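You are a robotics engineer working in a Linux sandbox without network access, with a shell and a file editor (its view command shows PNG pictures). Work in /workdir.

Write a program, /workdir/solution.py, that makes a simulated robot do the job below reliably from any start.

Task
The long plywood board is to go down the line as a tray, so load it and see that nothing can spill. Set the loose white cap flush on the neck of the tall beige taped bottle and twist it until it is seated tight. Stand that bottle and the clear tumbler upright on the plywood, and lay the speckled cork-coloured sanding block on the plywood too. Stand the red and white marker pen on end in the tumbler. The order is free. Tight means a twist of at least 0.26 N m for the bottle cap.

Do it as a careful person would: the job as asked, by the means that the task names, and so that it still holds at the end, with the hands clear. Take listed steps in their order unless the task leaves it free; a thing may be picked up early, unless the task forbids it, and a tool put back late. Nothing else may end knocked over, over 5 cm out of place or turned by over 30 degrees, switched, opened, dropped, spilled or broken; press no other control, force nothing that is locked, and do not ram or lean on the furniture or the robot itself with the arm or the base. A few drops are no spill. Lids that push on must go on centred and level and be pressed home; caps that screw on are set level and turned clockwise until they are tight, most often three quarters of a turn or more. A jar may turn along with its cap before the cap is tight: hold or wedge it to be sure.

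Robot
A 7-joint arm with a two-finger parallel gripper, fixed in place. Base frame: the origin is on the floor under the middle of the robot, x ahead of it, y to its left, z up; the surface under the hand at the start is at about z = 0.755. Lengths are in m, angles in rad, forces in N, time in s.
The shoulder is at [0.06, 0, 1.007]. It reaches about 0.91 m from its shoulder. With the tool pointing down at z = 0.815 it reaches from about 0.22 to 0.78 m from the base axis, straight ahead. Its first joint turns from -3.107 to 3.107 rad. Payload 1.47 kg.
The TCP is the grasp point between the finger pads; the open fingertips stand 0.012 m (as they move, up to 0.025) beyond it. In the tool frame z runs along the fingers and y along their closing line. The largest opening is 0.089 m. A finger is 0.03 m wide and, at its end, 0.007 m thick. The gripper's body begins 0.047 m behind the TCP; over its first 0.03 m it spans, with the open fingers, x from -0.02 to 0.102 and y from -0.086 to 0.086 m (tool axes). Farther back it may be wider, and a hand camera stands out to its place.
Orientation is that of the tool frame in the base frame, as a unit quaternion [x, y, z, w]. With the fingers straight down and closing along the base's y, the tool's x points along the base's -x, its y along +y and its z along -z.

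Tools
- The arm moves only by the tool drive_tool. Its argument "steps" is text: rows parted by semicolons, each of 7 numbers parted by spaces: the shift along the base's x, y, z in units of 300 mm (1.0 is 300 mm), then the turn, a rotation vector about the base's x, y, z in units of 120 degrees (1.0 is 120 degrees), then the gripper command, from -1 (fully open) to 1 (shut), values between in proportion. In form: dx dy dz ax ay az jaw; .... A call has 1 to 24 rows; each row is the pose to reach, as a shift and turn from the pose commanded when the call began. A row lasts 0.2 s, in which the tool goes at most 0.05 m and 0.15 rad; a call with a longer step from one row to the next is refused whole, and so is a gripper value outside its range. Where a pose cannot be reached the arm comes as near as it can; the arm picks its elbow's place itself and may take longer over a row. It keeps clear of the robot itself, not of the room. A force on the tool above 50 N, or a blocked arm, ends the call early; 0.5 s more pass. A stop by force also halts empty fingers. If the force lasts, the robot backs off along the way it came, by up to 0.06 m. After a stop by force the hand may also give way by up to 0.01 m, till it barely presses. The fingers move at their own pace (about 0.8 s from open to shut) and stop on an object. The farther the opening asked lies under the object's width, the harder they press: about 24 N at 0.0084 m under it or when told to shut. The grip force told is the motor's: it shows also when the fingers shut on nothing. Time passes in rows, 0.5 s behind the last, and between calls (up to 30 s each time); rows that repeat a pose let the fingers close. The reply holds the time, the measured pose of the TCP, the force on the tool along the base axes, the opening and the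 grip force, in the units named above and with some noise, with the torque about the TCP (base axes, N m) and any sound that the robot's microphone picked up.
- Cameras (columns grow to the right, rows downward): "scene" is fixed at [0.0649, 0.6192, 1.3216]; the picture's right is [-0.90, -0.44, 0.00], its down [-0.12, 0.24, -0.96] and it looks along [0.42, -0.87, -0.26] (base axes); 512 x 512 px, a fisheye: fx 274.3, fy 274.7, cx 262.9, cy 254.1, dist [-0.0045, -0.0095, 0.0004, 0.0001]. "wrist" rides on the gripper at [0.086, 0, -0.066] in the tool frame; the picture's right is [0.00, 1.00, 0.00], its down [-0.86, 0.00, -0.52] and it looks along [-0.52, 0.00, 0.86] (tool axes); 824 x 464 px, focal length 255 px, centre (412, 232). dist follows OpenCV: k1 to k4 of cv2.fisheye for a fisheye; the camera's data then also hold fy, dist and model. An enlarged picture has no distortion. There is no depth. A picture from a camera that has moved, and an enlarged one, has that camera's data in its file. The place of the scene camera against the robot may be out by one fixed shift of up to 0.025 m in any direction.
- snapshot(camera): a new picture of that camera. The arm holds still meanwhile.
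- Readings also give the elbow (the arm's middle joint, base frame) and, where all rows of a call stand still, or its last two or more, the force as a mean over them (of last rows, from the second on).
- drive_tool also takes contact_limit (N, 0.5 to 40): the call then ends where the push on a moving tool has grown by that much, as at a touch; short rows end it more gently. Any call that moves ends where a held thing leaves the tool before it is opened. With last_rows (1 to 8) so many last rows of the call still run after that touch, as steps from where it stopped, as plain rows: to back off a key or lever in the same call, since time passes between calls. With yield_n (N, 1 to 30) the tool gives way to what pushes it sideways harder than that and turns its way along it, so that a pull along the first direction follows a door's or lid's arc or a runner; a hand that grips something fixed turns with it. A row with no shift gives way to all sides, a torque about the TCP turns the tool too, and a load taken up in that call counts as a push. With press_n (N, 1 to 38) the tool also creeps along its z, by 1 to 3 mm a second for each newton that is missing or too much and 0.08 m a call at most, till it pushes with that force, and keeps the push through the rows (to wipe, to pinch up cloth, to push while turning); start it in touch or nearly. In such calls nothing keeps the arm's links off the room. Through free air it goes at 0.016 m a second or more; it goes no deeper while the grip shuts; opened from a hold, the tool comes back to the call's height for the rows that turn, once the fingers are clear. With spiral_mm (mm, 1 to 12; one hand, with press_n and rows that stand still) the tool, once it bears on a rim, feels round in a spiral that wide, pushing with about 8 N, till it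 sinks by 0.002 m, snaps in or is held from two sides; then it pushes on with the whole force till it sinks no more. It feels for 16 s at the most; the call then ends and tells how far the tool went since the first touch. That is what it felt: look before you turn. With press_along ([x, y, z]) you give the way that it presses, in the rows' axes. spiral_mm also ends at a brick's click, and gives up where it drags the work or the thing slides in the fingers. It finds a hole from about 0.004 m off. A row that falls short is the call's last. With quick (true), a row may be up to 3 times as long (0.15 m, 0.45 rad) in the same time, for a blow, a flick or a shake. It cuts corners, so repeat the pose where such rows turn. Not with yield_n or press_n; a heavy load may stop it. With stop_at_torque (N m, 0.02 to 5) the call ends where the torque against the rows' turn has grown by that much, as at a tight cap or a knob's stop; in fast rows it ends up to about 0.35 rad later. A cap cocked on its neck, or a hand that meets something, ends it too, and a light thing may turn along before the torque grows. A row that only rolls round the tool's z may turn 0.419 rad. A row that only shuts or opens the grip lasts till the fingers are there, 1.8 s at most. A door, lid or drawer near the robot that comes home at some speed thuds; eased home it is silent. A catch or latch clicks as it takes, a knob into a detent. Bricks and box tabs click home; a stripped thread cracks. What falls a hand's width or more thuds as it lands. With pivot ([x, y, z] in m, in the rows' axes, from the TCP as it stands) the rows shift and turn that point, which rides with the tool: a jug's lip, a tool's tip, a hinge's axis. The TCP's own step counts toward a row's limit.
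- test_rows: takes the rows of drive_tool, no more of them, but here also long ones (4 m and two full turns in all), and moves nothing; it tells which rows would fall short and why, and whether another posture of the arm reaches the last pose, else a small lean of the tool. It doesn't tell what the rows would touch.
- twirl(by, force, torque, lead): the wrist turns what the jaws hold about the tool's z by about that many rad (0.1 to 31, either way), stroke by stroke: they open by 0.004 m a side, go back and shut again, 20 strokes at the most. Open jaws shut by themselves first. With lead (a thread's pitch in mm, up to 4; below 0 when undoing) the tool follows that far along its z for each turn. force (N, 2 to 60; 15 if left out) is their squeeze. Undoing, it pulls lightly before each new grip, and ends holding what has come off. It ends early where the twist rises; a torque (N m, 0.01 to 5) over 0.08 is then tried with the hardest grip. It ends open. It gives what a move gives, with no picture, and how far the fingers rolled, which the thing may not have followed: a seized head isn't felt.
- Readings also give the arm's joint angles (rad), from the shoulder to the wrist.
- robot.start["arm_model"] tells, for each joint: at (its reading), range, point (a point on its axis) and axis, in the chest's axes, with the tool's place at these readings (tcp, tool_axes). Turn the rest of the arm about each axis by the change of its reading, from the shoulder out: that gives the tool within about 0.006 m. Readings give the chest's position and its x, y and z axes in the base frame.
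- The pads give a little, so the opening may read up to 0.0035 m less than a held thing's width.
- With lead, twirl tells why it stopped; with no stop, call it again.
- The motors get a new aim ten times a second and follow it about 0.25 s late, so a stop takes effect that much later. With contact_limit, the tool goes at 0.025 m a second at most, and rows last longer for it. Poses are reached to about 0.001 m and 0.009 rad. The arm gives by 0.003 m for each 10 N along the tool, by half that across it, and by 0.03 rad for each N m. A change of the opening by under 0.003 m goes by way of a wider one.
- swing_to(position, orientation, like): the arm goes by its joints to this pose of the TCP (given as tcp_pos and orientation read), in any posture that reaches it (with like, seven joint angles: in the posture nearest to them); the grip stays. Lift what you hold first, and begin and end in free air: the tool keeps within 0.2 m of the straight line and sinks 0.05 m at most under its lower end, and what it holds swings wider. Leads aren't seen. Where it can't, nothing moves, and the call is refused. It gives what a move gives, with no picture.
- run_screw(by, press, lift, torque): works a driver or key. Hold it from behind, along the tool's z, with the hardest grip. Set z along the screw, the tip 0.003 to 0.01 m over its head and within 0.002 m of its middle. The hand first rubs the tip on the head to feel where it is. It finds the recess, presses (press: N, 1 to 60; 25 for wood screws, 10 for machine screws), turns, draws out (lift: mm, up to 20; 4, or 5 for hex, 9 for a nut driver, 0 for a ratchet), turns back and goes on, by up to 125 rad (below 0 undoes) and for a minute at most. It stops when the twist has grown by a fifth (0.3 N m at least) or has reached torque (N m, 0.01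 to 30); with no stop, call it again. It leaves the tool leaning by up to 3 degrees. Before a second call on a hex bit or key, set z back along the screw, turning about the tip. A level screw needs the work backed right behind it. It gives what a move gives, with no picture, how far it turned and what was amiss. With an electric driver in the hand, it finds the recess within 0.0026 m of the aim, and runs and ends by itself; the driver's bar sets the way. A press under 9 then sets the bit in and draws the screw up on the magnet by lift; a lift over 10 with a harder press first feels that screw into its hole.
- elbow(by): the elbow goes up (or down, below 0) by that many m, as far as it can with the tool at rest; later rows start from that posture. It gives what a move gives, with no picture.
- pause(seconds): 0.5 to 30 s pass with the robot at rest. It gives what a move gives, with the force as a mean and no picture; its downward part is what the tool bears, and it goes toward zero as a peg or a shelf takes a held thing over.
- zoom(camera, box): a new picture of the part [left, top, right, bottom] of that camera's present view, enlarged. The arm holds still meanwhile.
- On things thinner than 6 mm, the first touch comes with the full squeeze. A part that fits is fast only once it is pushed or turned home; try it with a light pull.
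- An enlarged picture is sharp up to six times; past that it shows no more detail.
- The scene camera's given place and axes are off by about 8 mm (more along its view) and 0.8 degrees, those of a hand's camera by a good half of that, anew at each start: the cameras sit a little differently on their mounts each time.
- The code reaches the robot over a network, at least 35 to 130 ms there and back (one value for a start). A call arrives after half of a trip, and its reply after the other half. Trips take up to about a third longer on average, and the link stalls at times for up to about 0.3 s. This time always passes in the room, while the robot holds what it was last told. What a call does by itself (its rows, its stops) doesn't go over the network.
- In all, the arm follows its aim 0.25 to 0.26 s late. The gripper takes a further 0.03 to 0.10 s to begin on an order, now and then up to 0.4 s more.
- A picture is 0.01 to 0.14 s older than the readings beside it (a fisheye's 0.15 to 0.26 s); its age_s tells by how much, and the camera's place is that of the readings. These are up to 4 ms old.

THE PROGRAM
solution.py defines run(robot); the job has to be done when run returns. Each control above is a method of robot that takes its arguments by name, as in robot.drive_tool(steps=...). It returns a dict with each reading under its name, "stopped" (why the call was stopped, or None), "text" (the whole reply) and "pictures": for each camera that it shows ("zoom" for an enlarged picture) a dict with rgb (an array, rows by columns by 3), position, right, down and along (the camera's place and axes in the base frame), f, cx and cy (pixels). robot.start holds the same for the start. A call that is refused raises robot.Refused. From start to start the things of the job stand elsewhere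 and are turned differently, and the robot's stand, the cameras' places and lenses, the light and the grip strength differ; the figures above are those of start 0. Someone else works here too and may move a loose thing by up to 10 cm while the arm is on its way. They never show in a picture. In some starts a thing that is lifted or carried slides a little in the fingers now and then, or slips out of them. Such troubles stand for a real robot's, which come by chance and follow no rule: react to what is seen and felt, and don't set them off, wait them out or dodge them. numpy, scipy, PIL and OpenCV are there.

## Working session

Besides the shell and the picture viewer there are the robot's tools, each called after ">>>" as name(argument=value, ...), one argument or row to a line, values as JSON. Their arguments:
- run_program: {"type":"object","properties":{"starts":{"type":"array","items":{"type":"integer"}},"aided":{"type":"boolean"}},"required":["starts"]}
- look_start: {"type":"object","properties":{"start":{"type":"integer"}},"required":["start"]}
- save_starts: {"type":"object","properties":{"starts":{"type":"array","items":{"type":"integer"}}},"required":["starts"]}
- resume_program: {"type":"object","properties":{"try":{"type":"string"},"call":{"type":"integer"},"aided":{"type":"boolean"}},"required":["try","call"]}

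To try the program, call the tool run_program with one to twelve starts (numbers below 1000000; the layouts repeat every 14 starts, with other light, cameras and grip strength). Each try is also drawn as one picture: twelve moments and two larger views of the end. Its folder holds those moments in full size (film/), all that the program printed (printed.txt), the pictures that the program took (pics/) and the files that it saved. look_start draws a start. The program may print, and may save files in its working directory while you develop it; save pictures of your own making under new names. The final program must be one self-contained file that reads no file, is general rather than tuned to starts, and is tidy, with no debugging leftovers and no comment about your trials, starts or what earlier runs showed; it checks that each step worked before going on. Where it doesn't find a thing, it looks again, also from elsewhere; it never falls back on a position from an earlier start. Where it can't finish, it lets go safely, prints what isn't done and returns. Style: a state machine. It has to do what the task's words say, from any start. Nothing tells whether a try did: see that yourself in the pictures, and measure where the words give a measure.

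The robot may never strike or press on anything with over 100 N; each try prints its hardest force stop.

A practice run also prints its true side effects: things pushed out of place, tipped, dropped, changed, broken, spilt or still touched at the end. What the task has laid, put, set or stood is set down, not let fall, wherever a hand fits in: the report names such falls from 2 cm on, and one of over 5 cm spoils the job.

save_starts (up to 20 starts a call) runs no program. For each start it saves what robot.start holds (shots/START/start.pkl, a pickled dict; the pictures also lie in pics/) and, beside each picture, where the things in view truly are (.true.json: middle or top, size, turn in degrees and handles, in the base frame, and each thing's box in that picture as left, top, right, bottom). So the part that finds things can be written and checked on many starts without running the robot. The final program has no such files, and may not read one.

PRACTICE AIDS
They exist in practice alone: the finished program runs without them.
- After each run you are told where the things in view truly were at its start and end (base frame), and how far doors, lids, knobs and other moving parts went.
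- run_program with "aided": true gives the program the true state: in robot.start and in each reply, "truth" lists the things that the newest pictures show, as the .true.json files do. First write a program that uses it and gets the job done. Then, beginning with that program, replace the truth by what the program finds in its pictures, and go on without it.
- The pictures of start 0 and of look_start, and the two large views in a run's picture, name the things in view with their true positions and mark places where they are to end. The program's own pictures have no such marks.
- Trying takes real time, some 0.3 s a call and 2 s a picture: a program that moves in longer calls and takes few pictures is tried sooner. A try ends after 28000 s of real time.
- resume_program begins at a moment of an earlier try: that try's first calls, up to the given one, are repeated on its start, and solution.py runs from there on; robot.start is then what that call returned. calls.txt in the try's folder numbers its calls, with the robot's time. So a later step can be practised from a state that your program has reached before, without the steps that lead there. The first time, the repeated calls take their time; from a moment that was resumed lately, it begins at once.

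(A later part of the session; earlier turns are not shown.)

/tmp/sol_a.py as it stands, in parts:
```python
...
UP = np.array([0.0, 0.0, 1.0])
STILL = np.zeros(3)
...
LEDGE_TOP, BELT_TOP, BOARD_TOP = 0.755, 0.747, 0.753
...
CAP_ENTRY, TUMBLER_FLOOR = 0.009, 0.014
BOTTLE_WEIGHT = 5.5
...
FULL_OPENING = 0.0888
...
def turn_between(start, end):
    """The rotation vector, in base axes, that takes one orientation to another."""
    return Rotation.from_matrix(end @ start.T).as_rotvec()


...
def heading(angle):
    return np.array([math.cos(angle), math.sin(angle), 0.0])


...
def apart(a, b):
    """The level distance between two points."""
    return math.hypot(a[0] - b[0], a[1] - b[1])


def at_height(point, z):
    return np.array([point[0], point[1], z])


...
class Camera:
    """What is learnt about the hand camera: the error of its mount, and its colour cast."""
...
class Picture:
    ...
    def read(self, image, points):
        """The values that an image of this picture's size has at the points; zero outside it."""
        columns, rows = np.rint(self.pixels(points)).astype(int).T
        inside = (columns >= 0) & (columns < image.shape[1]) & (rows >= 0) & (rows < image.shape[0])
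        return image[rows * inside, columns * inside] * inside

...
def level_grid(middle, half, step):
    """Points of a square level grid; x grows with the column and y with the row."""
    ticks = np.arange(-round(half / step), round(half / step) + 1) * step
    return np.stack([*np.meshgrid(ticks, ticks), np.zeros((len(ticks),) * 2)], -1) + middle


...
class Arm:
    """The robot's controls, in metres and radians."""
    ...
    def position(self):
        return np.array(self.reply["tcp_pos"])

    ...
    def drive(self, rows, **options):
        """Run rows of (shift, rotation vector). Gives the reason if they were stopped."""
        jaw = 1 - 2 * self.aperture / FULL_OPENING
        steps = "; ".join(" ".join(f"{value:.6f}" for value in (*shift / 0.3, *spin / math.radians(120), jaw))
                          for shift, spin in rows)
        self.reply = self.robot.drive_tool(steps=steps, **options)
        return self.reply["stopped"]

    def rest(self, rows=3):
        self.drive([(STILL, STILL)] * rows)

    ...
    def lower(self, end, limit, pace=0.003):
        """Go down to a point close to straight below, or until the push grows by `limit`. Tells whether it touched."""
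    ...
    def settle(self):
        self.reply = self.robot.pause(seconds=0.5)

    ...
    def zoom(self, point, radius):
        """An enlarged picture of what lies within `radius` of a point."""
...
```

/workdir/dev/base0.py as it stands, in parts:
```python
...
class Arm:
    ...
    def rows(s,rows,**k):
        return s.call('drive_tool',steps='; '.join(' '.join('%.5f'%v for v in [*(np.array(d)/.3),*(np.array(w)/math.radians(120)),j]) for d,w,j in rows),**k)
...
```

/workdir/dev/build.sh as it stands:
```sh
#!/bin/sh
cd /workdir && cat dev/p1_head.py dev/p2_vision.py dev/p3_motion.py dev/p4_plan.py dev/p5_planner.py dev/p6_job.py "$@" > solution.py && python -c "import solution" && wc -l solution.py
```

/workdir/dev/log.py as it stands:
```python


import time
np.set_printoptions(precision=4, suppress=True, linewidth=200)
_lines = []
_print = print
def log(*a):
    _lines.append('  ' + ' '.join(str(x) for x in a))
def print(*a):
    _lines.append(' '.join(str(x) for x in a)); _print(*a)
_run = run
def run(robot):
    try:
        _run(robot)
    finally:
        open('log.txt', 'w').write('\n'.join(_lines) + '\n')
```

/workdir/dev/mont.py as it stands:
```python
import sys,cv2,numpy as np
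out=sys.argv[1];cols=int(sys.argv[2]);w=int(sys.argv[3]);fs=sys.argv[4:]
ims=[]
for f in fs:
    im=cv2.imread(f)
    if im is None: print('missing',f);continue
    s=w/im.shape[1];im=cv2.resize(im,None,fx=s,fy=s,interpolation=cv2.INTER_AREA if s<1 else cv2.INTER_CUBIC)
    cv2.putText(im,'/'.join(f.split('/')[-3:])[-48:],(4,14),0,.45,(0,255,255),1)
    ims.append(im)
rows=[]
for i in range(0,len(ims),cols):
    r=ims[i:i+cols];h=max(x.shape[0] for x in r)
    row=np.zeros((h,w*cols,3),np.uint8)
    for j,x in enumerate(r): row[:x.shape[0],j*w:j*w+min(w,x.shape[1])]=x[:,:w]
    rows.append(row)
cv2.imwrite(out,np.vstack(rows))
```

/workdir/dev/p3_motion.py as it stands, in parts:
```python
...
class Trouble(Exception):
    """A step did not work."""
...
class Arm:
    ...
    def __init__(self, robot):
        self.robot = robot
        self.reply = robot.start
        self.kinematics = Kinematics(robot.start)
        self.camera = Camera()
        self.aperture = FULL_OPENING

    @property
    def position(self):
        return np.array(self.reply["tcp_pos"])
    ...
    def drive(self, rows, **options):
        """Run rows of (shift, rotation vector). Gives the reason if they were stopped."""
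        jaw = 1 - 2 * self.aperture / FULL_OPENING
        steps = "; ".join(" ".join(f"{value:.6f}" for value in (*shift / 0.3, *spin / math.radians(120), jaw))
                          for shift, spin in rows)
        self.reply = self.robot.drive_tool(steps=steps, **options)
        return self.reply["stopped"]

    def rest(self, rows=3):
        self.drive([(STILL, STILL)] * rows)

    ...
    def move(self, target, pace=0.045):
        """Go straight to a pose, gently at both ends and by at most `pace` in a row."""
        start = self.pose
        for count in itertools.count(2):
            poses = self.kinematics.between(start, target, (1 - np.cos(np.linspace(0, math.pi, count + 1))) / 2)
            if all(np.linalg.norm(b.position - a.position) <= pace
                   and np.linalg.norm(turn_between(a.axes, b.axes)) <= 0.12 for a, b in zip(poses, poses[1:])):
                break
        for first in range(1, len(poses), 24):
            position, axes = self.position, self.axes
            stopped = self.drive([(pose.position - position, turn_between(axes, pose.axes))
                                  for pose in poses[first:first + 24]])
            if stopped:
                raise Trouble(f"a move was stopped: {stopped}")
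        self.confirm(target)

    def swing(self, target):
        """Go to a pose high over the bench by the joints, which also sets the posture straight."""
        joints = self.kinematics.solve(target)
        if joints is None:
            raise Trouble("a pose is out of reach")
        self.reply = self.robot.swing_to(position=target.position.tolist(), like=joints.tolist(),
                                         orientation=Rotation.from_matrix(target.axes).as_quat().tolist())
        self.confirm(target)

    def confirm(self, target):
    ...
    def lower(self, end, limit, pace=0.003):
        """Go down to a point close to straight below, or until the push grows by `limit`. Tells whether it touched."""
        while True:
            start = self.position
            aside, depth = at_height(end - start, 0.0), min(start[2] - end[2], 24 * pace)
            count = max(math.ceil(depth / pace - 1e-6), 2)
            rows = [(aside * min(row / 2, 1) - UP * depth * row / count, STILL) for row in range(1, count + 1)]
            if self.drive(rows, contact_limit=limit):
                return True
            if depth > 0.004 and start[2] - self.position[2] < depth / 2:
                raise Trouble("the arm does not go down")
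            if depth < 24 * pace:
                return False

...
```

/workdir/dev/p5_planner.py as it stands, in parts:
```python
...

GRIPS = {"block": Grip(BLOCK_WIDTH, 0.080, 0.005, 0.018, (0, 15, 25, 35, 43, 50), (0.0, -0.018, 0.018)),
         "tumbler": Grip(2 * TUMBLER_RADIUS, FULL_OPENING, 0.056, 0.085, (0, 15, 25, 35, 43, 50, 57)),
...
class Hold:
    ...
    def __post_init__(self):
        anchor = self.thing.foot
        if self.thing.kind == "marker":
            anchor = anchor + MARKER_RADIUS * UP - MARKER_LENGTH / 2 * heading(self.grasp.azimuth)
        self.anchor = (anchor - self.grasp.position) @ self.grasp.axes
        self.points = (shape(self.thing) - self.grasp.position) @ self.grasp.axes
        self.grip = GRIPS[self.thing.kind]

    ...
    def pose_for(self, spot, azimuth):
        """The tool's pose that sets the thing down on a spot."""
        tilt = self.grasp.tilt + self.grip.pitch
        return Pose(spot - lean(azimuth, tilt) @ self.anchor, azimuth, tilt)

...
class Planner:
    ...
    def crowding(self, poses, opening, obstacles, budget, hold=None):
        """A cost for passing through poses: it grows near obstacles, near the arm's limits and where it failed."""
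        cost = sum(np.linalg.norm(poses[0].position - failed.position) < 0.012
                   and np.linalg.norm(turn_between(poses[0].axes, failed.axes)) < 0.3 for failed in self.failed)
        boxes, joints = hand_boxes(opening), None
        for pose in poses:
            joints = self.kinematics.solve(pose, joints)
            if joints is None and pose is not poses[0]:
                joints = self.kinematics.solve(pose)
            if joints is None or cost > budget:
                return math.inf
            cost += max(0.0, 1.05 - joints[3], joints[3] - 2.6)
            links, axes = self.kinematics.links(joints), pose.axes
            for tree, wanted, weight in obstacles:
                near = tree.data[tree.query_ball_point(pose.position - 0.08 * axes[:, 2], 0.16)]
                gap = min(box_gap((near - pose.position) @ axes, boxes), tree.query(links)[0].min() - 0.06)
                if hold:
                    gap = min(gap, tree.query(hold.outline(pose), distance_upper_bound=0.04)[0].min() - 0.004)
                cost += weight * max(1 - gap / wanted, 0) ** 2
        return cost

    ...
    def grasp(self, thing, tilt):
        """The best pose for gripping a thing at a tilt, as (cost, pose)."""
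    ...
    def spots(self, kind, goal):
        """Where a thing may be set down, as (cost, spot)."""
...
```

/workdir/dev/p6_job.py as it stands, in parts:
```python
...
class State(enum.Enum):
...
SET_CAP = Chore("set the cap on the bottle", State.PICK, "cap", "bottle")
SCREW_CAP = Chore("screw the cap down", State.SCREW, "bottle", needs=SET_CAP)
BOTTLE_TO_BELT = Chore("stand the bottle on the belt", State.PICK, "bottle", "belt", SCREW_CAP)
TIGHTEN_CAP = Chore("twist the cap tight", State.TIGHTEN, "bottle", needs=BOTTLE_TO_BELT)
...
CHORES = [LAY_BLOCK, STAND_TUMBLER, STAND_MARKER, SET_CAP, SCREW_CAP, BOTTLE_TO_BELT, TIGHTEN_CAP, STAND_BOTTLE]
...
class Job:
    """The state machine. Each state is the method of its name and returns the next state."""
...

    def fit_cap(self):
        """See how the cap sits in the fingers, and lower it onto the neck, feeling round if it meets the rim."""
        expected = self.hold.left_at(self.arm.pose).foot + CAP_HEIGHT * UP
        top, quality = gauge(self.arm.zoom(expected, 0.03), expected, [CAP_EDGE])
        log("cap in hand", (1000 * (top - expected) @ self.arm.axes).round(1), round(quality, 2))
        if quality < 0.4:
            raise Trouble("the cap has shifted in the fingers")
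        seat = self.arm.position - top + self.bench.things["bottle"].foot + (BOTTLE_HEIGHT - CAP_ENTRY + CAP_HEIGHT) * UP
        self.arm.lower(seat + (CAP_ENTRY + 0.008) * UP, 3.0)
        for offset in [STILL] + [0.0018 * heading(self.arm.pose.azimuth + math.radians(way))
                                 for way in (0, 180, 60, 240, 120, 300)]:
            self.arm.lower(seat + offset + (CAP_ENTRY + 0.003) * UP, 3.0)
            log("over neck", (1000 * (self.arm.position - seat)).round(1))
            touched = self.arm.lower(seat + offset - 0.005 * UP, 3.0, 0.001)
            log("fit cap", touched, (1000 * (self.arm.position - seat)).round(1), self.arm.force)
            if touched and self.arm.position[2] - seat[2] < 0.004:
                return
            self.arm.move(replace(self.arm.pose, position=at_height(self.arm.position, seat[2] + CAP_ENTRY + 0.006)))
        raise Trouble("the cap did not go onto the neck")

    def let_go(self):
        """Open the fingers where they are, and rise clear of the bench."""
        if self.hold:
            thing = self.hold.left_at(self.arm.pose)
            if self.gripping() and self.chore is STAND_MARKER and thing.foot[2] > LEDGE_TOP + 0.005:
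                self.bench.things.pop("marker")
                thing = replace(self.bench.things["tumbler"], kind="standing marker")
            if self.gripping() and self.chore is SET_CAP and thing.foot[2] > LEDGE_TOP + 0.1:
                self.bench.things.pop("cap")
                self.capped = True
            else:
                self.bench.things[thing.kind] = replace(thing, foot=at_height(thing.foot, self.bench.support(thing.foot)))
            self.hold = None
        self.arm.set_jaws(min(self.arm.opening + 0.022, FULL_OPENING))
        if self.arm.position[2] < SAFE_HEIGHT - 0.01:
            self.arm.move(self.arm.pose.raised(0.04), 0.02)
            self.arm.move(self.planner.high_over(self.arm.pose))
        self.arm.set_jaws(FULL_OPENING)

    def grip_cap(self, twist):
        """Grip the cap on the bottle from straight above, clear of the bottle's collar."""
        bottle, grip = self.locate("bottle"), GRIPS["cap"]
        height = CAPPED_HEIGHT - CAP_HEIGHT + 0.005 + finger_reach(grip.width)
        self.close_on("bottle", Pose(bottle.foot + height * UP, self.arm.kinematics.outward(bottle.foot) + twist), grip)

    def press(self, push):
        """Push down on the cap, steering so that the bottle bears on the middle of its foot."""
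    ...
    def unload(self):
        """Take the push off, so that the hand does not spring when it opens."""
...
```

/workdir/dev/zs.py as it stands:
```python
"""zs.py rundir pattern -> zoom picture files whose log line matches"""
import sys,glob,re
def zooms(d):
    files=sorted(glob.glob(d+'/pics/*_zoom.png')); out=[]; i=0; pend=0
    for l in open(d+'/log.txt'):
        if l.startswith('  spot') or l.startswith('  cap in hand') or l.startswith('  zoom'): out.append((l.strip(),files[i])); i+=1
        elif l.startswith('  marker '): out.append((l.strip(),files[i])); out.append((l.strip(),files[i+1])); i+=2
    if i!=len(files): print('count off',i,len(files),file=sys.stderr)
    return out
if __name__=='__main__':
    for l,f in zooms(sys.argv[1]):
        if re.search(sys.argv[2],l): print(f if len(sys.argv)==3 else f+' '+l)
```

```bash
cd /workdir && cat > dev/e22.py <<'E'

def run(robot):
    arm = Arm.__new__(Arm); arm.robot = robot; arm.reply = robot.start; arm.aperture = 0.0; arm.camera = Camera()
    arm.settle()
    p0 = arm.position; cmd = np.zeros(3)
    R = np.array([heading(-.85), heading(-.85 + math.pi / 2), UP])
    def step(d, n=2, **k):
        d = np.array(d, float) / 1000 @ R; cmd[:] += d
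        arm.drive([(d * (i + 1) / n, STILL) for i in range(n)], **k); a = arm.position
        arm.settle(); b = arm.position
        print((1000 * R @ cmd).round(1), (1000 * R @ (a - p0 - cmd)).round(1), (1000 * R @ (b - p0 - cmd)).round(1))
    for i in range(3): step((0, 0, -4))
    for i in range(4): step((0, .5, 0))
    for i in range(5): step((0, -.5, 0))
    for i in range(3): step((.5, 0, 0))
    for i in range(4): step((-.5, 0, 0))
    step((0, 0, 12), 4)
    for i in range(2): step((0, 0, -4), 4, contact_limit=3)
    step((0, 1, -4), 4, contact_limit=3)
    step((0, -1, -4), 4, contact_limit=3)
    step((1, 0, -4), 4, contact_limit=3)
    step((-1, 0, -4), 4, contact_limit=3)
    def truth():
        T = {t["name"]: t for t in robot.zoom(camera="wrist", box=[200, 0, 624, 464])["truth"]}
        return np.array(T["bottle cap"]["centre"]), np.array(T["taped bottle"]["centre"]), T["taped bottle"]["tilt"]
    for o in [(2, 0), (0, -2.5), (-1.5, 1.5)]:
        cap, bot, _ = truth()
        seat = arm.position - cap + at_height(bot, .755 + .253 - .009 + .008)
        arm.lower(seat + np.array([*o, 0]) / 1000 + .012 * UP, 3)
        arm.lower(at_height(arm.position, seat[2] - .005), 3.0, .001)
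        print('at', (1000 * (arm.position - seat)).round(1), truth())
        arm.drive([(STILL, STILL)] * 3, press_n=8, spiral_mm=4)
        print(arm.reply["text"].split("\n")[0][:300], arm.reply["stopped"], (1000 * (arm.position - seat)).round(1), arm.force, truth())
        d = seat[2] + .025 - arm.position[2]
        arm.drive([(d * i / 6 * UP, STILL) for i in range(1, 7)])
E
dev/build.sh dev/log.py dev/e22.py
```

```text
1470 solution.py
```

>>> resume_program(
  try="017_start31",
  call=219,
  aided=true,
)

```text
start 31: the program ran to its end; ended at 545 s after 74 calls; force stops 0; side effects: bottle/cap is still touched; picture: runs/020_start31/film.png
truly, at the start (base frame, m): taped bottle middle [0.374, -0.358, 0.881], turned 32.0 degrees; sanding block middle [0.48, 0.138, 0.77], turned 89.0 degrees; long plywood offcut middle [0.832, 0.008, 0.75], turned -165.0 degrees; tumbler middle [0.427, -0.158, 0.801], turned -47.0 degrees; marker pen middle [0.47, 0.311, 0.764], turned 102.0 degrees
truly, at the end (base frame, m): taped bottle middle [0.374, -0.358, 0.881], turned 32.0 degrees; sanding block middle [0.801, 0.113, 0.768], turned 20.0 degrees; long plywood offcut middle [0.832, 0.008, 0.75], turned -165.0 degrees; tumbler middle [0.834, 0.009, 0.799], turned 31.0 degrees; marker pen middle [0.846, 0.009, 0.824], turned 6.0 degrees; bottle cap middle [0.372, -0.355, 1.026], turned -2.0 degrees; pliers handle middle [0.465, -0.501, 0.76], turned to 0.0 degrees (shut 0.0, open 30.0); lasting pliers middle [0.485, -0.513, 0.76], turned 153.0 degrees; white tie string middle [0.371, -0.721, 0.806]; right black lace loop middle [0.416, -0.732, 0.814]
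truly, parts that move: pliers handle turns from 0 (shut) to 30 (open) degrees: 0 at the start, 0 to 0 on the way, 0 at the end
[ 0.  0. -4.] [-0.2 -0.2  0.7] [-0.2 -0.2  0.8]
[ 0.  0. -8.] [ 0.1 -1.1  0.3] [-0.1 -1.   0.4]
[  0.   0. -12.] [-0.9 -1.1  0.9] [-0.9 -1.   1.1]
[ -0.    0.5 -12. ] [-0.9 -0.3  0.9] [-0.9 -0.5  0.9]
[ -0.   1. -12.] [-0.1 -0.8  0.9] [-0.2 -0.8  1. ]
[ -0.    1.5 -12. ] [ 0.1 -0.1  0.8] [ 0.1 -0.1  0.8]
[ -0.   2. -12.] [-0.5  0.4  0.8] [-0.4  0.4  0.8]
[ -0.    1.5 -12. ] [-0.4  0.9  0.8] [-0.4  0.9  0.8]
[ -0.   1. -12.] [-0.1 -0.2  0.6] [-0.1 -0.   0.5]
[ -0.    0.5 -12. ] [-0.1  0.5  0.5] [-0.1  0.5  0.5]
[  0.  -0. -12.] [0.1 0.2 0.8] [-0.   0.3  0.8]
[  0.   -0.5 -12. ] [ 0.1 -0.3  0.8] [ 0.  -0.2  0.8]
[  0.5  -0.5 -12. ] [-0.5 -0.2  0.8] [-0.5 -0.2  0.8]
[  1.   -0.5 -12. ] [-1.  -0.2  0.8] [-1.  -0.2  0.8]
[  1.5  -0.5 -12. ] [-1.5 -0.2  0.8] [-1.5 -0.2  0.8]
[  1.   -0.5 -12. ] [-1.  -0.2  0.8] [-1.  -0.2  0.8]
[  0.5  -0.5 -12. ] [-1.4 -0.5  0.8] [-1.2 -0.5  0.6]
[  0.   -0.5 -12. ] [-0.8 -0.4  0.7] [-0.8 -0.5  0.7]
[ -0.5  -0.5 -12. ] [-0.3 -0.4  0.7] [-0.3 -0.5  0.7]
[-0.5 -0.5  0. ] [-0.7 -0.2  0.2] [-0.7 -0.2  0.2]
[-0.5 -0.5 -4. ] [-0.3 -0.9  1. ] [-0.3 -0.8  1. ]
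[-0.5 -0.5 -8. ] [-0.2 -1.   1. ] [-0.2 -0.9  1.2]
[ -0.5   0.5 -12. ] [-0.1 -0.3  0.4] [-0.2 -0.4  0.6]
[ -0.5  -0.5 -16. ] [0.  0.5 1.2] [0.  0.5 1.3]
[  0.5  -0.5 -20. ] [ 0.2 -0.   0.5] [0.2 0.  0.7]
[ -0.5  -0.5 -24. ] [-1.4 -0.5  1.2] [-1.3 -0.5  1.4]
at [ 2.3 -0.4  9.2] (array([ 0.376, -0.358,  1.016]), array([ 0.374, -0.358,  0.881]), 0)
clock: 498.7 None [ 2.7 -0.5  9.1] [-0.35  0.37  7.83] (array([ 0.376, -0.359,  1.016]), array([ 0.374, -0.358,  0.881]), 0)
at [-0.1 -3.1  9.3] (array([ 0.374, -0.361,  1.016]), array([ 0.374, -0.358,  0.881]), 0)
clock: 521.0 None [ 0.7 -3.3  9.1] [-0.21  0.33  7.84] (array([ 0.374, -0.361,  1.016]), array([ 0.374, -0.358,  0.882]), 0)
at [-1.8  1.7  9.8] (array([ 0.373, -0.356,  1.016]), array([ 0.374, -0.358,  0.881]), 0)
clock: 543.3 None [-1.9  2.   9.5] [ 0.16 -0.01  7.9 ] (array([ 0.373, -0.356,  1.016]), array([ 0.374, -0.358,  0.882]), 0)
```

```bash
cd /workdir && sed -n 83,108p runs/017_start31/log.txt | cut -c1-190; echo; sed -n 1,26p runs/017_start31/log.txt | cut -c1-190
```

```text
  over neck [-0.1 -1.6 12.2]
  fit cap True [-1.2 -1.3  9.4] [-0.1  0.2  0. ]
DELIVER: the cap did not go onto the neck
  route [([0.374, -0.358, 1.082], 0.0), ([0.402, -0.249, 1.082], 1.4), ([0.402, -0.249, 0.808], 1.4)]
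   [-0.497, 0.122, -0.127, 2.417, 0.021, 0.599, -1.408]
  put down True -2.8 [-0.7  0.8  0.2] 0.0319
  spot bottle [ 0.3745 -0.358   0.755 ] yaw 0 score 0.82 off 0.9
  spot cap [ 0.4016 -0.2511  0.755 ] yaw 0 score 0.94 off 1.5
  gauge [0.3 0.1 0.3] 0.95
  spot cap [ 0.4025 -0.2503  0.755 ] yaw 0 score 0.96 off 1.2
  gauge [0.2 0.1 0.1] 0.65
  spot cap [ 0.4023 -0.2504  0.755 ] yaw 0 score 0.63 off 0.2
  grasp cap [ 57. -12.] 0.0325 [-0.499, 0.253, -0.058, 2.29, -0.229, 0.74, -0.744]
  route [([0.406, -0.248, 1.075], 1.0), ([0.378, -0.36, 1.075], -0.0), ([0.378, -0.36, 1.075], -0.0)]
   [-0.639, 0.208, -0.243, 1.454, 0.042, 1.698, -0.024]
  gauge [ 0.4 -0.4  0.5] 0.93
  spot bottle [ 0.3757 -0.3579  0.755 ] yaw 0 score 0.84 off 1.2
  cap in hand [ 2.9 -2.1 -2.1] 0.5
  over neck [ 0.1 -0.6 13.2]
  fit cap True [ 0.  -0.5 10.9] [-0.2  0.5  0.6]
  over neck [ 1.3 -2.  12. ]
  fit cap True [ 0.8 -1.5 10.8] [0.7 0.7 0.7]
  over neck [-1.2  0.9 11.7]
  fit cap True [-0.5  1.7 10.8] [-0.5  0.  -0.2]
  over neck [ 0.6  0.5 12.8]
  fit cap True [ 1.9 -0.1 10.8] [-0.2  0.7 -0.2]

  spot board [0.8331 0.0082 0.753 ] yaw 105 score 0.97 off 0.5
  spot block [0.4812 0.1384 0.755 ] yaw 88 score 0.74 off 2.1
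  spot block [0.4508 0.1667 0.755 ] yaw 156 score 0.38 off 41.6
  spot block [0.4172 0.1535 0.755 ] yaw 82 score 0.95 off 65.8
PICK: the block has been moved
  spot board [0.8329 0.0082 0.753 ] yaw 105 score 0.97 off 0.1
  spot block [0.4154 0.1543 0.755 ] yaw 82 score 0.74 off 2.0
  spot block [0.4155 0.1544 0.755 ] yaw 82 score 0.94 off 0.1
PICK: the hand touched something on its way to the block
  spot board [0.8331 0.0081 0.753 ] yaw 105 score 0.97 off 0.2
  spot block [0.4152 0.1537 0.755 ] yaw 82 score 0.74 off 0.8
  spot block [0.4158 0.1543 0.755 ] yaw 82 score 0.94 off 0.9
PICK: the hand touched something on its way to the block
  spot board [0.833  0.0081 0.753 ] yaw 105 score 0.97 off 0.1
  spot block [0.4158 0.1543 0.755 ] yaw 83 score 0.74 off 0.1
  spot block [0.4157 0.1557 0.755 ] yaw 82 score 0.93 off 1.4
  spot block [0.4155 0.1562 0.755 ] yaw 81 score 0.89 off 0.5
  grasp block [63. 25.] 0.0619 [0.319, 0.047, -0.068, 2.639, 0.991, 0.49, -2.091]
  route [([0.412, 0.132, 0.809], 1.1), ([0.781, 0.106, 0.809], 0.2), ([0.781, 0.106, 0.807], 0.2)]
   [0.405, 0.864, -0.349, 1.438, 0.681, 0.513, -0.661]
  spot board [0.833  0.0098 0.753 ] yaw 105 score 1.00 off 1.7
  route [([0.781, 0.106, 0.807], 0.2)]
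   [0.405, 0.869, -0.358, 1.422, 0.668, 0.538, -0.648]
  put down True 7.0 [ 0.1 -0.3  1.1] 0.0619
  spot block [0.797  0.1122 0.753 ] yaw 18 score 0.66 off 7.3
  spot board [0.8326 0.0084 0.753 ] yaw 105 score 0.98 off 1.5
```

```bash
cd /workdir && for s in 30 31; do grep -n -A9 "grasp marker" runs/017_start$s/log.txt | head -11 | cut -c1-210; done; grep -A3 "grasp marker" runs/017_start32/log.txt runs/015_start30/log.txt| cut -c1-210;  python dev/mont.py /tmp/a.png 3 560 $(python dev/zs.py runs/017_start30 "spot marker" | sed -n 2,3p) $(python dev/zs.py runs/017_start31 "spot marker" | sed -n 2,3p) $(python dev/zs.py runs/017_start31 "spot block" | sed -n '4p;5p')
```

```text
31:  grasp marker [-111.  -20.] 0.0168 [1.278, 0.737, -0.007, 1.559, 0.476, 0.806, 1.524]
32-  route [([0.193, 0.627, 0.811], -1.9), ([0.42, 0.624, 0.984], -0.2), ([0.42, 0.624, 0.984], -0.2)]
33-DELIVER: a move was stopped: stopped in row 14: the held thing left the tool; the commanded pose is now the measured one
34-  spot tumbler [0.5741 0.6192 0.753 ] yaw 0 score 0.78 off 1.0
35-  spot marker [0.1883 0.6342 0.755 ] yaw 167 score 0.91 off 35.6
36-  spot marker [0.1884 0.6348 0.755 ] yaw 167 score 0.90 off 0.6
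37-  spot marker [0.1915 0.6338 0.755 ] yaw 167 score 0.77 off 3.3
38:  grasp marker [ 84. -20.] 0.0197 [1.508, 0.888, 0.063, 1.26, -0.438, 1.112, -1.147]
39-  route [([0.144, 0.644, 0.812], 1.5), ([0.42, 0.622, 0.984], -0.2), ([0.42, 0.622, 0.984], -0.2)]
40-   [1.489, 0.487, -0.483, 1.861, 0.012, -0.044, 0.265]
41-  spot tumbler [0.5736 0.6196 0.753 ] yaw 0 score 0.82 off 0.7
44:  grasp marker [ 61. -10.] 0.0201 [0.752, 0.518, 0.016, 1.876, -0.201, 0.848, -0.873]
45-  route [([0.462, 0.352, 0.81], 1.1), ([0.738, 0.126, 0.98], -0.2), ([0.738, 0.126, 0.98], -0.2)]
46-DELIVER: a move was stopped: stopped in row 22: the held thing left the tool; the commanded pose is now the measured one
47-  spot tumbler [0.8349 0.0083 0.753 ] yaw 0 score 0.87 off 0.3
48-  spot marker [0.6184 0.2402 0.747 ] yaw 26 score 0.90 off 61.0
49-  spot marker [0.6184 0.2404 0.747 ] yaw 26 score 0.91 off 0.3
50-  spot marker [0.6165 0.2403 0.747 ] yaw 26 score 0.83 off 1.9
51:  grasp marker [  3. -10.] 0.018 [0.408, 0.948, 0.01, 1.141, -0.017, 1.225, -0.037]
52-  route [([0.644, 0.255, 0.81], 0.0), ([0.734, 0.128, 0.967], -0.2), ([0.734, 0.128, 0.967], -0.2)]
53-   [0.904, 0.569, -0.799, 2.086, -0.079, -0.426, 0.506]
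54-  spot tumbler [0.8331 0.0083 0.753 ] yaw 0 score 0.81 off 1.8
runs/017_start32/log.txt:  grasp marker [ 57. -10.] 0.0199 [1.578, 0.686, 0.035, 1.59, -0.197, 0.977, -0.84]
runs/017_start32/log.txt-  route [([0.067, 0.588, 0.811], 1.0), ([0.199, 0.521, 0.978], -0.2), ([0.199, 0.521, 0.978], -0.2)]
runs/017_start32/log.txt-   [1.944, -0.099, -0.637, 2.349, -2.332, 0.311, 2.41]
runs/017_start32/log.txt-  spot tumbler [0.3483 0.5502 0.753 ] yaw 0 score 0.80 off 1.8
--
runs/015_start30/log.txt:  grasp marker [-111.  -20.] 0.0167 [1.272, 0.731, 0.005, 1.571, 0.471, 0.799, 1.525]
runs/015_start30/log.txt-  route [([0.191, 0.625, 0.811], -1.9), ([0.423, 0.623, 0.984], -0.2), ([0.423, 0.623, 0.984], -0.2)]
runs/015_start30/log.txt-   [1.344, 0.469, -0.387, 1.824, -0.483, -0.023, 0.691]
runs/015_start30/log.txt-  spot tumbler [0.5745 0.6196 0.753 ] yaw 0 score 0.82 off 0.5
```

View /tmp/a.png

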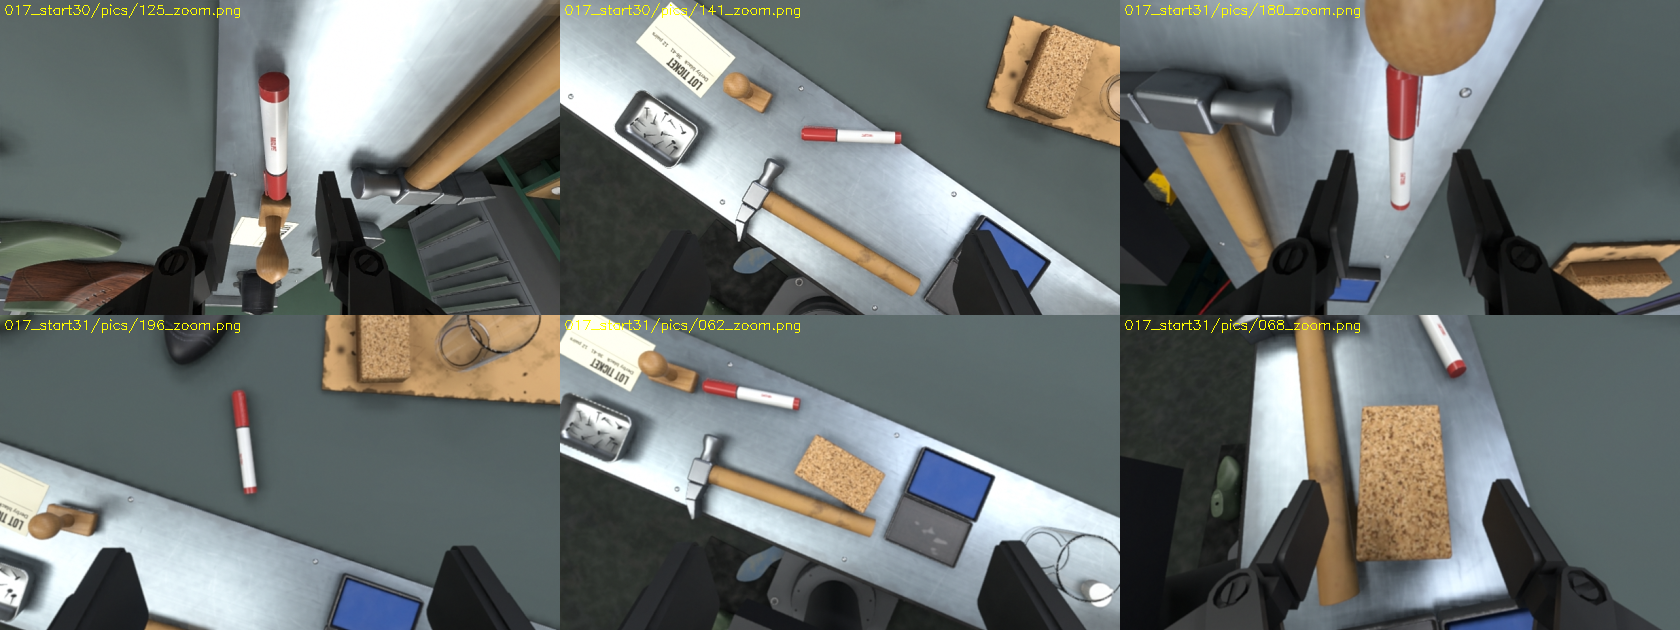

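```bash
cd /workdir && grep -n -B12 -m1 "  press" runs/017_start30/log.txt | cut -c1-150; awk '$4=="zoom"{z=$1} END{print z}' runs/017_start30/calls.txt; tail -62 runs/017_start30/calls.txt | head -12; grep -n -B9 -m1 "  press" runs/017_start31/log.txt | cut -c1-150; awk '$4=="zoom"{if($1-z>40)print z; z=$1}' runs/017_start31/calls.txt
```

```text
94-  route [([0.539, 0.279, 1.04], 0.0), ([0.594, 0.336, 1.04], 0.0), ([0.594, 0.336, 1.032], 0.0)]
95-   [0.548, 0.265, 0.017, 1.635, -0.014, 0.892, 0.01]
96-  route [([0.594, 0.336, 1.032], 0.0)]
97-   [0.543, 0.262, 0.021, 1.639, 0.0, 0.895, -0.005]
98-  put down True 0.5 [ 0.7  0.2 -4.5] 0.032
99-  spot bottle [0.5994 0.3402 0.747 ] yaw 0 score 0.92 off 1.4
100-  spot bottle [0.5994 0.3404 0.747 ] yaw 0 score 0.92 off 0.2
101-  gauge [ 0.1 -0.4 -0.6] 0.93
102-  spot bottle [0.5994 0.3401 0.747 ] yaw 0 score 0.86 off 0.3
103-  gauge [ 0.2 -0.5 -0.5] 0.76
104-  spot bottle [0.5997 0.3403 0.747 ] yaw 0 score 0.75 off 0.4
105-  grasp bottle [69.  0.] 0.0324 [0.538, 0.618, 0.044, 1.031, -0.028, 1.491, -1.182]
106:  press 8 [ 2.93  0.59 27.94] [-0.0188 -0.0066] [ 0.8  0.3 -0.6]
271
271 510.9 s zoom
272 513.9 s drive_tool
273 515.3 s drive_tool
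274 516.7 s drive_tool
275 518.1 s drive_tool
276 519.6 s drive_tool
277 521.0 s drive_tool
278 522.4 s drive_tool
279 523.8 s drive_tool
280 525.2 s drive_tool
281 528.0 s drive_tool
282 529.0 s drive_tool
152-   [-0.564, 0.414, 0.096, 1.319, -0.037, 1.415, 0.024]
153-  put down True -0.1 [ 0.1  0.1 -4.8] 0.0325
154-  spot bottle [ 0.5788 -0.2783  0.747 ] yaw 0 score 0.95 off 1.5
155-  spot bottle [ 0.5786 -0.2778  0.747 ] yaw 0 score 0.95 off 0.5
156-  gauge [-0.1 -0.2 -0.2] 0.91
157-  spot bottle [ 0.579  -0.2778  0.747 ] yaw 0 score 0.86 off 0.3
158-  gauge [ 0.  0. -0.] 0.73
159-  spot bottle [ 0.579  -0.2775  0.747 ] yaw 0 score 0.71 off 0.3
160-  grasp bottle [69.  0.] 0.0326 [-0.51, 0.394, 0.03, 1.374, -0.014, 1.37, -1.183]
161:  press 5 [-0.66 -0.48 28.17] [0.0036 0.0009] [-0.1 -0.1 -0.8]
391
```

```bash
cd /workdir && cat > dev/e23.py <<'E'

def run(robot):
    arm = Arm.__new__(Arm); arm.robot = robot; arm.reply = robot.start; arm.aperture = 0.0; arm.camera = Camera()
    arm.settle(); p0 = arm.position; a0 = arm.axes
    def show(tag):
        f, t = arm.force, np.array(arm.reply["ft_torque"])
        e = (np.cross(UP, t) - (p0[2] - BELT_TOP) * f)[:2] / (f[2] + BOTTLE_WEIGHT)
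        print(tag, (1000 * (arm.position - p0)).round(1), (1000 * turn_between(a0, arm.axes)).round(0), f.round(2), t, 'e', (1000 * e).round(0), (arm.reply["stopped"] or '')[:40])
    show('start'); print({k: v for k, v in arm.reply.items() if 'orq' in k or 'mean' in k})
    try:
        for i in range(3):
            arm.drive([(STILL, STILL)] * 16, press_n=28, yield_n=1); show('yield')
        arm.drive([(STILL, -0.03 * r * UP) for r in range(1, 13)] + [(STILL, -0.36 * UP)] * 3, press_n=28, yield_n=1); show('twist')
        arm.drive([(STILL, -0.03 * r * UP) for r in range(1, 13)] + [(STILL, -0.36 * UP)] * 3, press_n=28, yield_n=1); show('twist')
    except robot.Refused as e:
        print(e)
    arm.rest(4); show('rest')
    for d in [(1, 0)] * 3 + [(-1, 0)] * 6 + [(1, 0)] * 3 + [(0, 1)] * 3 + [(0, -1)] * 5:
        arm.drive([(np.array([*d, 0]) * .0005, STILL)] * 5); show(d)
E
dev/build.sh dev/log.py dev/e23.py
```

```text
1454 solution.py
```

>>> resume_program(
  try="017_start31",
  call=392,
)

```text
start 31: the program ran to its end; ended at 752 s after 27 calls; force stops 0; side effects: bottle/cap tipped; picture: runs/021_start31/film.png
truly, at the start (base frame, m): taped bottle middle [0.374, -0.358, 0.881], turned 32.0 degrees; sanding block middle [0.48, 0.138, 0.77], turned 89.0 degrees; long plywood offcut middle [0.832, 0.008, 0.75], turned -165.0 degrees; tumbler middle [0.427, -0.158, 0.801], turned -47.0 degrees; marker pen middle [0.47, 0.311, 0.764], turned 102.0 degrees
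truly, at the end (base frame, m): taped bottle middle [0.378, -0.35, 0.881], turned 98.0 degrees; sanding block middle [0.801, 0.113, 0.768], turned 20.0 degrees; long plywood offcut middle [0.832, 0.008, 0.75], turned -165.0 degrees; tumbler middle [0.834, 0.009, 0.799], turned 31.0 degrees; marker pen middle [0.846, 0.009, 0.824], turned 6.0 degrees; bottle cap middle [0.536, -0.346, 0.755], turned -168.0 degrees; pliers handle middle [0.465, -0.501, 0.76], turned to 0.0 degrees (shut 0.0, open 30.0); lasting pliers middle [0.485, -0.513, 0.76], turned 153.0 degrees; ink pad middle [0.425, 0.006, 0.763], turned 90.0 degrees
truly, parts that move: pliers handle turns from 0 (shut) to 30 (open) degrees: 0 at the start, 0 to 0 on the way, 0 at the end
 [ 0.18 -0.18 -0.12] [0.02 0.02 0.01] e [-13.  13.] 
yield [   0.9   -0.6 -240. ] [0. 0. 0.] [ 0.26 -0.11  0.05] [-0.01  0.03 -0.01] e [-18.   4.] 
twist [   2.5   -2.6 -247.9] [  -9.   -5. -357.] [-0.22 -0.14 28.23] [ 0.05 -0.03  0.02] e [3. 3.] 
twist [   2.2   -3.  -247.9] [  -3.   -3. -707.] [ 0.97 -1.2  27.73] [-0.01  0.2   0.11] e [-14.  10.] 
rest [   2.2   -3.  -247.9] [  -3.   -3. -707.] [ 1.58 -1.16 27.36] [-0.02  0.22  0.1 ] e [-20.   9.] 
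(1, 0) [   2.2   -2.9 -247.9] [  -6.   -1. -707.] [-0.83  0.15 28.67] [0.02 0.13 0.07] e [ 3. -1.] 
(1, 0) [   2.2   -2.9 -247.9] [  -6.   -1. -707.] [-0.57  0.49 28.43] [0.   0.1  0.03] e [ 2. -4.] 
(1, 0) [   2.3   -2.9 -247.9] [  -6.   -1. -707.] [-4.57  1.65 31.71] [0.07 0.1  0.03] e [ 31. -10.] 
(-1, 0) [   2.2   -2.9 -247.9] [  -6.   -1. -707.] [-2.53  0.16 30.52] [0.01 0.11 0.03] e [16. -1.] 
(-1, 0) [   2.2   -2.9 -247.9] [  -6.   -1. -707.] [-0.83  0.49 28.7 ] [0.04 0.06 0.02] e [ 5. -3.] 
(-1, 0) [   2.2   -2.9 -247.9] [  -6.   -1. -707.] [-0.88  0.03 28.44] [0.02 0.08 0.02] e [5. 0.] 
(-1, 0) [   2.2   -2.9 -247.9] [  -5.   -3. -707.] [ 1.49 -0.67 27.71] [0.02 0.14 0.02] e [-16.   6.] 
(-1, 0) [   2.2   -2.9 -247.9] [  -5.   -3. -707.] [ 2.65 -0.34 27.6 ] [0.04 0.14 0.02] e [-26.   4.] 
(-1, 0) [   2.2   -2.8 -247.9] [  -9.   -5. -707.] [ 4.57 -1.23 26.28] [-0.02  0.16 -0.05] e [-44.  10.] 
(1, 0) [   2.2   -2.9 -247.9] [  -7.   -4. -707.] [ 1.65 -1.11 27.58] [-0.04  0.11  0.05] e [-17.   8.] 
(1, 0) [   2.2   -2.9 -247.9] [  -7.   -4. -707.] [ 1.6  -0.96 27.84] [-0.02  0.1   0.01] e [-16.   7.] 
(1, 0) [   2.2   -2.9 -247.9] [  -6.   -1. -707.] [-0.94  0.19 28.71] [-0.01  0.13  0.07] e [ 4. -2.] 
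(0, 1) [   2.2   -2.9 -247.9] [  -6.   -1. -707.] [-0.61  0.28 28.69] [0.01 0.11 0.01] e [ 2. -2.] 
(0, 1) [   2.2   -2.9 -247.9] [  -7.   -4. -707.] [ 0.19 -0.44 29.42] [0.01 0.13 0.01] e [-5.  4.] 
(0, 1) [   2.2   -2.8 -247.9] [  -7.   -4. -707.] [-0.25 -1.   29.57] [0.02 0.15 0.05] e [-2.  8.] 
(0, -1) [   2.2   -2.8 -247.9] [  -7.   -4. -707.] [-0.48 -0.89 29.26] [-0.02  0.12 -0.01] e [0. 6.] 
(0, -1) [   2.2   -2.9 -247.9] [  -7.   -4. -707.] [ 0.59 -0.13 29.28] [ 0.    0.17 -0.01] e [-10.   1.] 
(0, -1) [   2.2   -2.9 -247.9] [  -6.   -1. -707.] [-0.49  0.34 28.65] [0.02 0.11 0.02] e [ 1. -2.] 
(0, -1) [   2.2   -2.9 -247.9] [  -6.   -1. -707.] [-0.67  0.26 28.58] [ 0.01  0.08 -0.03] e [ 3. -2.] 
(0, -1) [   2.2   -2.9 -247.9] [  -6.   -1. -707.] [-0.65  0.29 28.63] [ 0.02  0.13 -0.01] e [ 1. -2.]
```

```bash
cd /workdir && python - <<'E'
s=open('dev/p3_motion.py').read()
def sub(a,b):
    global s
    assert s.count(a)==1,a
    s=s.replace(a,b)
sub('''        self.aperture = FULL_OPENING

''','''        self.aperture = FULL_OPENING
        self.aim = self.position

''')
sub('''        """Run rows of (shift, rotation vector). Gives the reason if they were stopped."""''','''        """Run rows of (shift, rotation vector) from the commanded pose. Gives the reason if they were stopped."""''')
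sub('''        self.reply = self.robot.drive_tool(steps=steps, **options)
''','''        self.reply = self.robot.drive_tool(steps=steps, **options)
        self.aim = self.aim + rows[-1][0]
        if self.reply["stopped"] or "press_n" in options or apart(self.aim, self.position) > 0.003:
            self.aim = self.position
''')
sub('''            position, axes = self.position, self.axes
            stopped = self.drive([(pose.position - position, turn_between(axes, pose.axes))
                                  for pose in poses[first:first + 24]])
''','''            stopped = self.drive([(pose.position - self.aim, turn_between(self.axes, pose.axes))
                                  for pose in poses[first:first + 24]])
''')
sub('''orientation=Rotation.from_matrix(target.axes).as_quat().tolist())
''','''orientation=Rotation.from_matrix(target.axes).as_quat().tolist())
        self.aim = target.position
''')
sub('''at_height(end - start, 0.0), min''','''at_height(end - self.aim, 0.0), min''')
open('dev/p3_motion.py','w').write(s)

s=open('dev/p6_job.py').read()
a=s.index('    def fit_cap(self'); b=s.index('    def let_go(self')
s=s[:a]+'''    def fit_cap(self):
        """Lower the cap onto the neck. Each time that it meets the rim, lift it and try the likeliest place left."""
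        seat = self.hold.pose_for(self.planner.spots("cap", "bottle")[0][1], self.arm.pose.azimuth)
        offsets = level_grid(STILL, 0.005, 0.00025).reshape(-1, 3)
        along, across = (offsets @ heading(seat.azimuth + angle) for angle in (0.0, math.pi / 2))
        likelihood = 1 / (1 + (along / 0.0012) ** 2 + (across / 0.0008) ** 2)
        rim = seat.position[2] + CAP_ENTRY
        for _ in range(16):
            touched = self.arm.lower(seat.position + offsets[likelihood.argmax()] - 0.008 * UP, 3.0, 0.0012)
            log("fit cap", touched, (1000 * offsets[likelihood.argmax()]).round(1), (1000 * (self.arm.position - seat.position)).round(1))
            if not touched:
                break
            if self.arm.position[2] < rim - 0.006:
                return
            rim = max(rim, self.arm.position[2])
            distances = np.linalg.norm((seat.position + offsets - self.arm.position)[:, :2], axis=1)
            likelihood *= 1 - 0.85 * np.exp(-(distances / 0.001) ** 2)
            self.arm.drive([((CAP_ENTRY + 0.006) * row / 4 * UP, STILL) for row in range(1, 5)])
        raise Trouble("the cap did not go onto the neck")

'''+s[b:]
open('dev/p6_job.py','w').write(s)

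s=open('dev/p5_planner.py').read()
sub('''        self.anchor = (anchor - self.grasp.position) @ self.grasp.axes
''','''        self.anchor = (anchor - self.grasp.position) @ self.grasp.axes * [1.0, 0.0, 1.0]
''')
sub('''        cost = sum(np.linalg.norm(poses[0].position - failed.position) < 0.012
                   and np.linalg.norm(turn_between(poses[0].axes, failed.axes)) < 0.3 for failed in self.failed)
''','''        cost = sum(1 + (np.linalg.norm(turn_between(poses[0].axes, failed.axes)) < 0.3) for failed in self.failed
                   if apart(poses[0].position, failed.position) < 0.012
                   and abs(math.sin(poses[0].azimuth - failed.azimuth)) < 0.3)
''')
sub("(0.0, -0.018, 0.018))","(0.0, -0.017, 0.017, -0.034, 0.034))")
open('dev/p5_planner.py','w').write(s)
E
cat > dev/e24.py <<'E'

CHORES[:] = [SET_CAP, SCREW_CAP, BOTTLE_TO_BELT, TIGHTEN_CAP]
def tighten(self):
    arm = self.arm
    def show(tag):
        f, t = arm.force, np.array(arm.reply["ft_torque"])
        e = (np.cross(UP, t) - (p0[2] - BELT_TOP) * f)[:2] / (f[2] + BOTTLE_WEIGHT)
        log(tag, (1000 * (arm.position - p0)).round(1), (1000 * turn_between(a0, arm.axes)).round(0), f.round(1), t, 'e', (1000 * e).round(0), (arm.reply["stopped"] or '')[:40])
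    self.grip_cap(1.8); p0 = arm.position; a0 = arm.axes; show('start')
    for i in range(2):
        arm.drive([(STILL, STILL)] * 12, press_n=25, yield_n=1); show('yield')
    for i in range(4):
        arm.drive([(STILL, -0.03 * r * UP) for r in range(1, 9)] + [(STILL, -0.24 * UP)] * 3, press_n=25, yield_n=1); show('twist')
    arm.rest(4); show('rest')
    self.unload(); self.let_go()
    self.grip_cap(1.8); p0 = arm.position; a0 = arm.axes; show('start')
    self.press(25); show('press')
    for d in [(1, 0)] * 3 + [(-1, 0)] * 6 + [(1, 0)] * 3 + [(0, 1)] * 3 + [(0, -1)] * 5:
        arm.drive([(np.array([*d, 0]) * .0005, STILL)] * 5); show(d)
    self.unload(); self.let_go()
    return State.END
Job.tighten = tighten
E
dev/build.sh dev/log.py dev/e24.py
```

```text
1462 solution.py
```

>>> run_program(
  starts=[31,32],
)

```text
start 31: the program ran to its end; ended at 313 s after 181 calls; force stops 0; side effects: none; picture: runs/022_start31/film.png
truly, at the start (base frame, m): taped bottle middle [0.374, -0.358, 0.881], turned 32.0 degrees; sanding block middle [0.48, 0.138, 0.77], turned 89.0 degrees; long plywood offcut middle [0.832, 0.008, 0.75], turned -165.0 degrees; tumbler middle [0.427, -0.158, 0.801], turned -47.0 degrees; marker pen middle [0.47, 0.311, 0.764], turned 102.0 degrees
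truly, at the end (base frame, m): taped bottle middle [0.577, -0.298, 0.873], turned -14.0 degrees; sanding block middle [0.48, 0.138, 0.77], turned 89.0 degrees; long plywood offcut middle [0.832, 0.008, 0.75], turned -165.0 degrees; tumbler middle [0.427, -0.158, 0.801], turned -47.0 degrees; marker pen middle [0.47, 0.311, 0.764], turned 102.0 degrees; bottle cap middle [0.577, -0.298, 0.996], turned -126.0 degrees; pliers handle middle [0.465, -0.501, 0.76], turned to 0.0 degrees (shut 0.0, open 30.0); lasting pliers middle [0.485, -0.513, 0.76], turned 153.0 degrees
truly, parts that move: pliers handle turns from 0 (shut) to 30 (open) degrees: 0 at the start, 0 to 0 on the way, 0 at the end
Not done: twist the cap tight.

start 32: the program ran to its end; ended at 924 s after 405 calls; force stops 0; side effects: none; picture: runs/022_start32/film.png
truly, at the start (base frame, m): taped bottle middle [0.526, 0.106, 0.881], turned -14.0 degrees; sanding block middle [0.201, 0.443, 0.77], turned 143.0 degrees; long plywood offcut middle [0.351, 0.547, 0.75], turned -139.0 degrees; tumbler middle [0.388, 0.203, 0.801], turned -126.0 degrees; marker pen middle [0.098, 0.566, 0.764], turned 147.0 degrees; bottle cap middle [0.445, 0.121, 0.763], turned 135.0 degrees
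truly, at the end (base frame, m): taped bottle middle [0.526, 0.106, 0.881], turned -14.0 degrees; sanding block middle [0.201, 0.443, 0.77], turned 143.0 degrees; long plywood offcut middle [0.351, 0.547, 0.75], turned -139.0 degrees; tumbler middle [0.388, 0.203, 0.801], turned -126.0 degrees; marker pen middle [0.098, 0.566, 0.764], turned 147.0 degrees; bottle cap middle [0.446, 0.119, 0.763], turned 141.0 degrees; pliers handle middle [0.648, 0.009, 0.76], turned to 0.0 degrees (shut 0.0, open 30.0); lasting pliers middle [0.67, 0.015, 0.76], turned -162.0 degrees; ink pad middle [0.282, 0.319, 0.763], turned 135.0 degrees
truly, parts that move: pliers handle turns from 0 (shut) to 30 (open) degrees: 0 at the start, 0 to 0 on the way, 0 at the end
DELIVER: the cap did not go onto the neck
DELIVER: the cap did not go onto the neck
DELIVER: the cap did not go onto the neck
DELIVER: the cap did not go onto the neck
DELIVER: the cap did not go onto the neck
DELIVER: the cap did not go onto the neck
Not done: set the cap on the bottle.
Not done: screw the cap down.
Not done: stand the bottle on the belt.
Not done: twist the cap tight.
```

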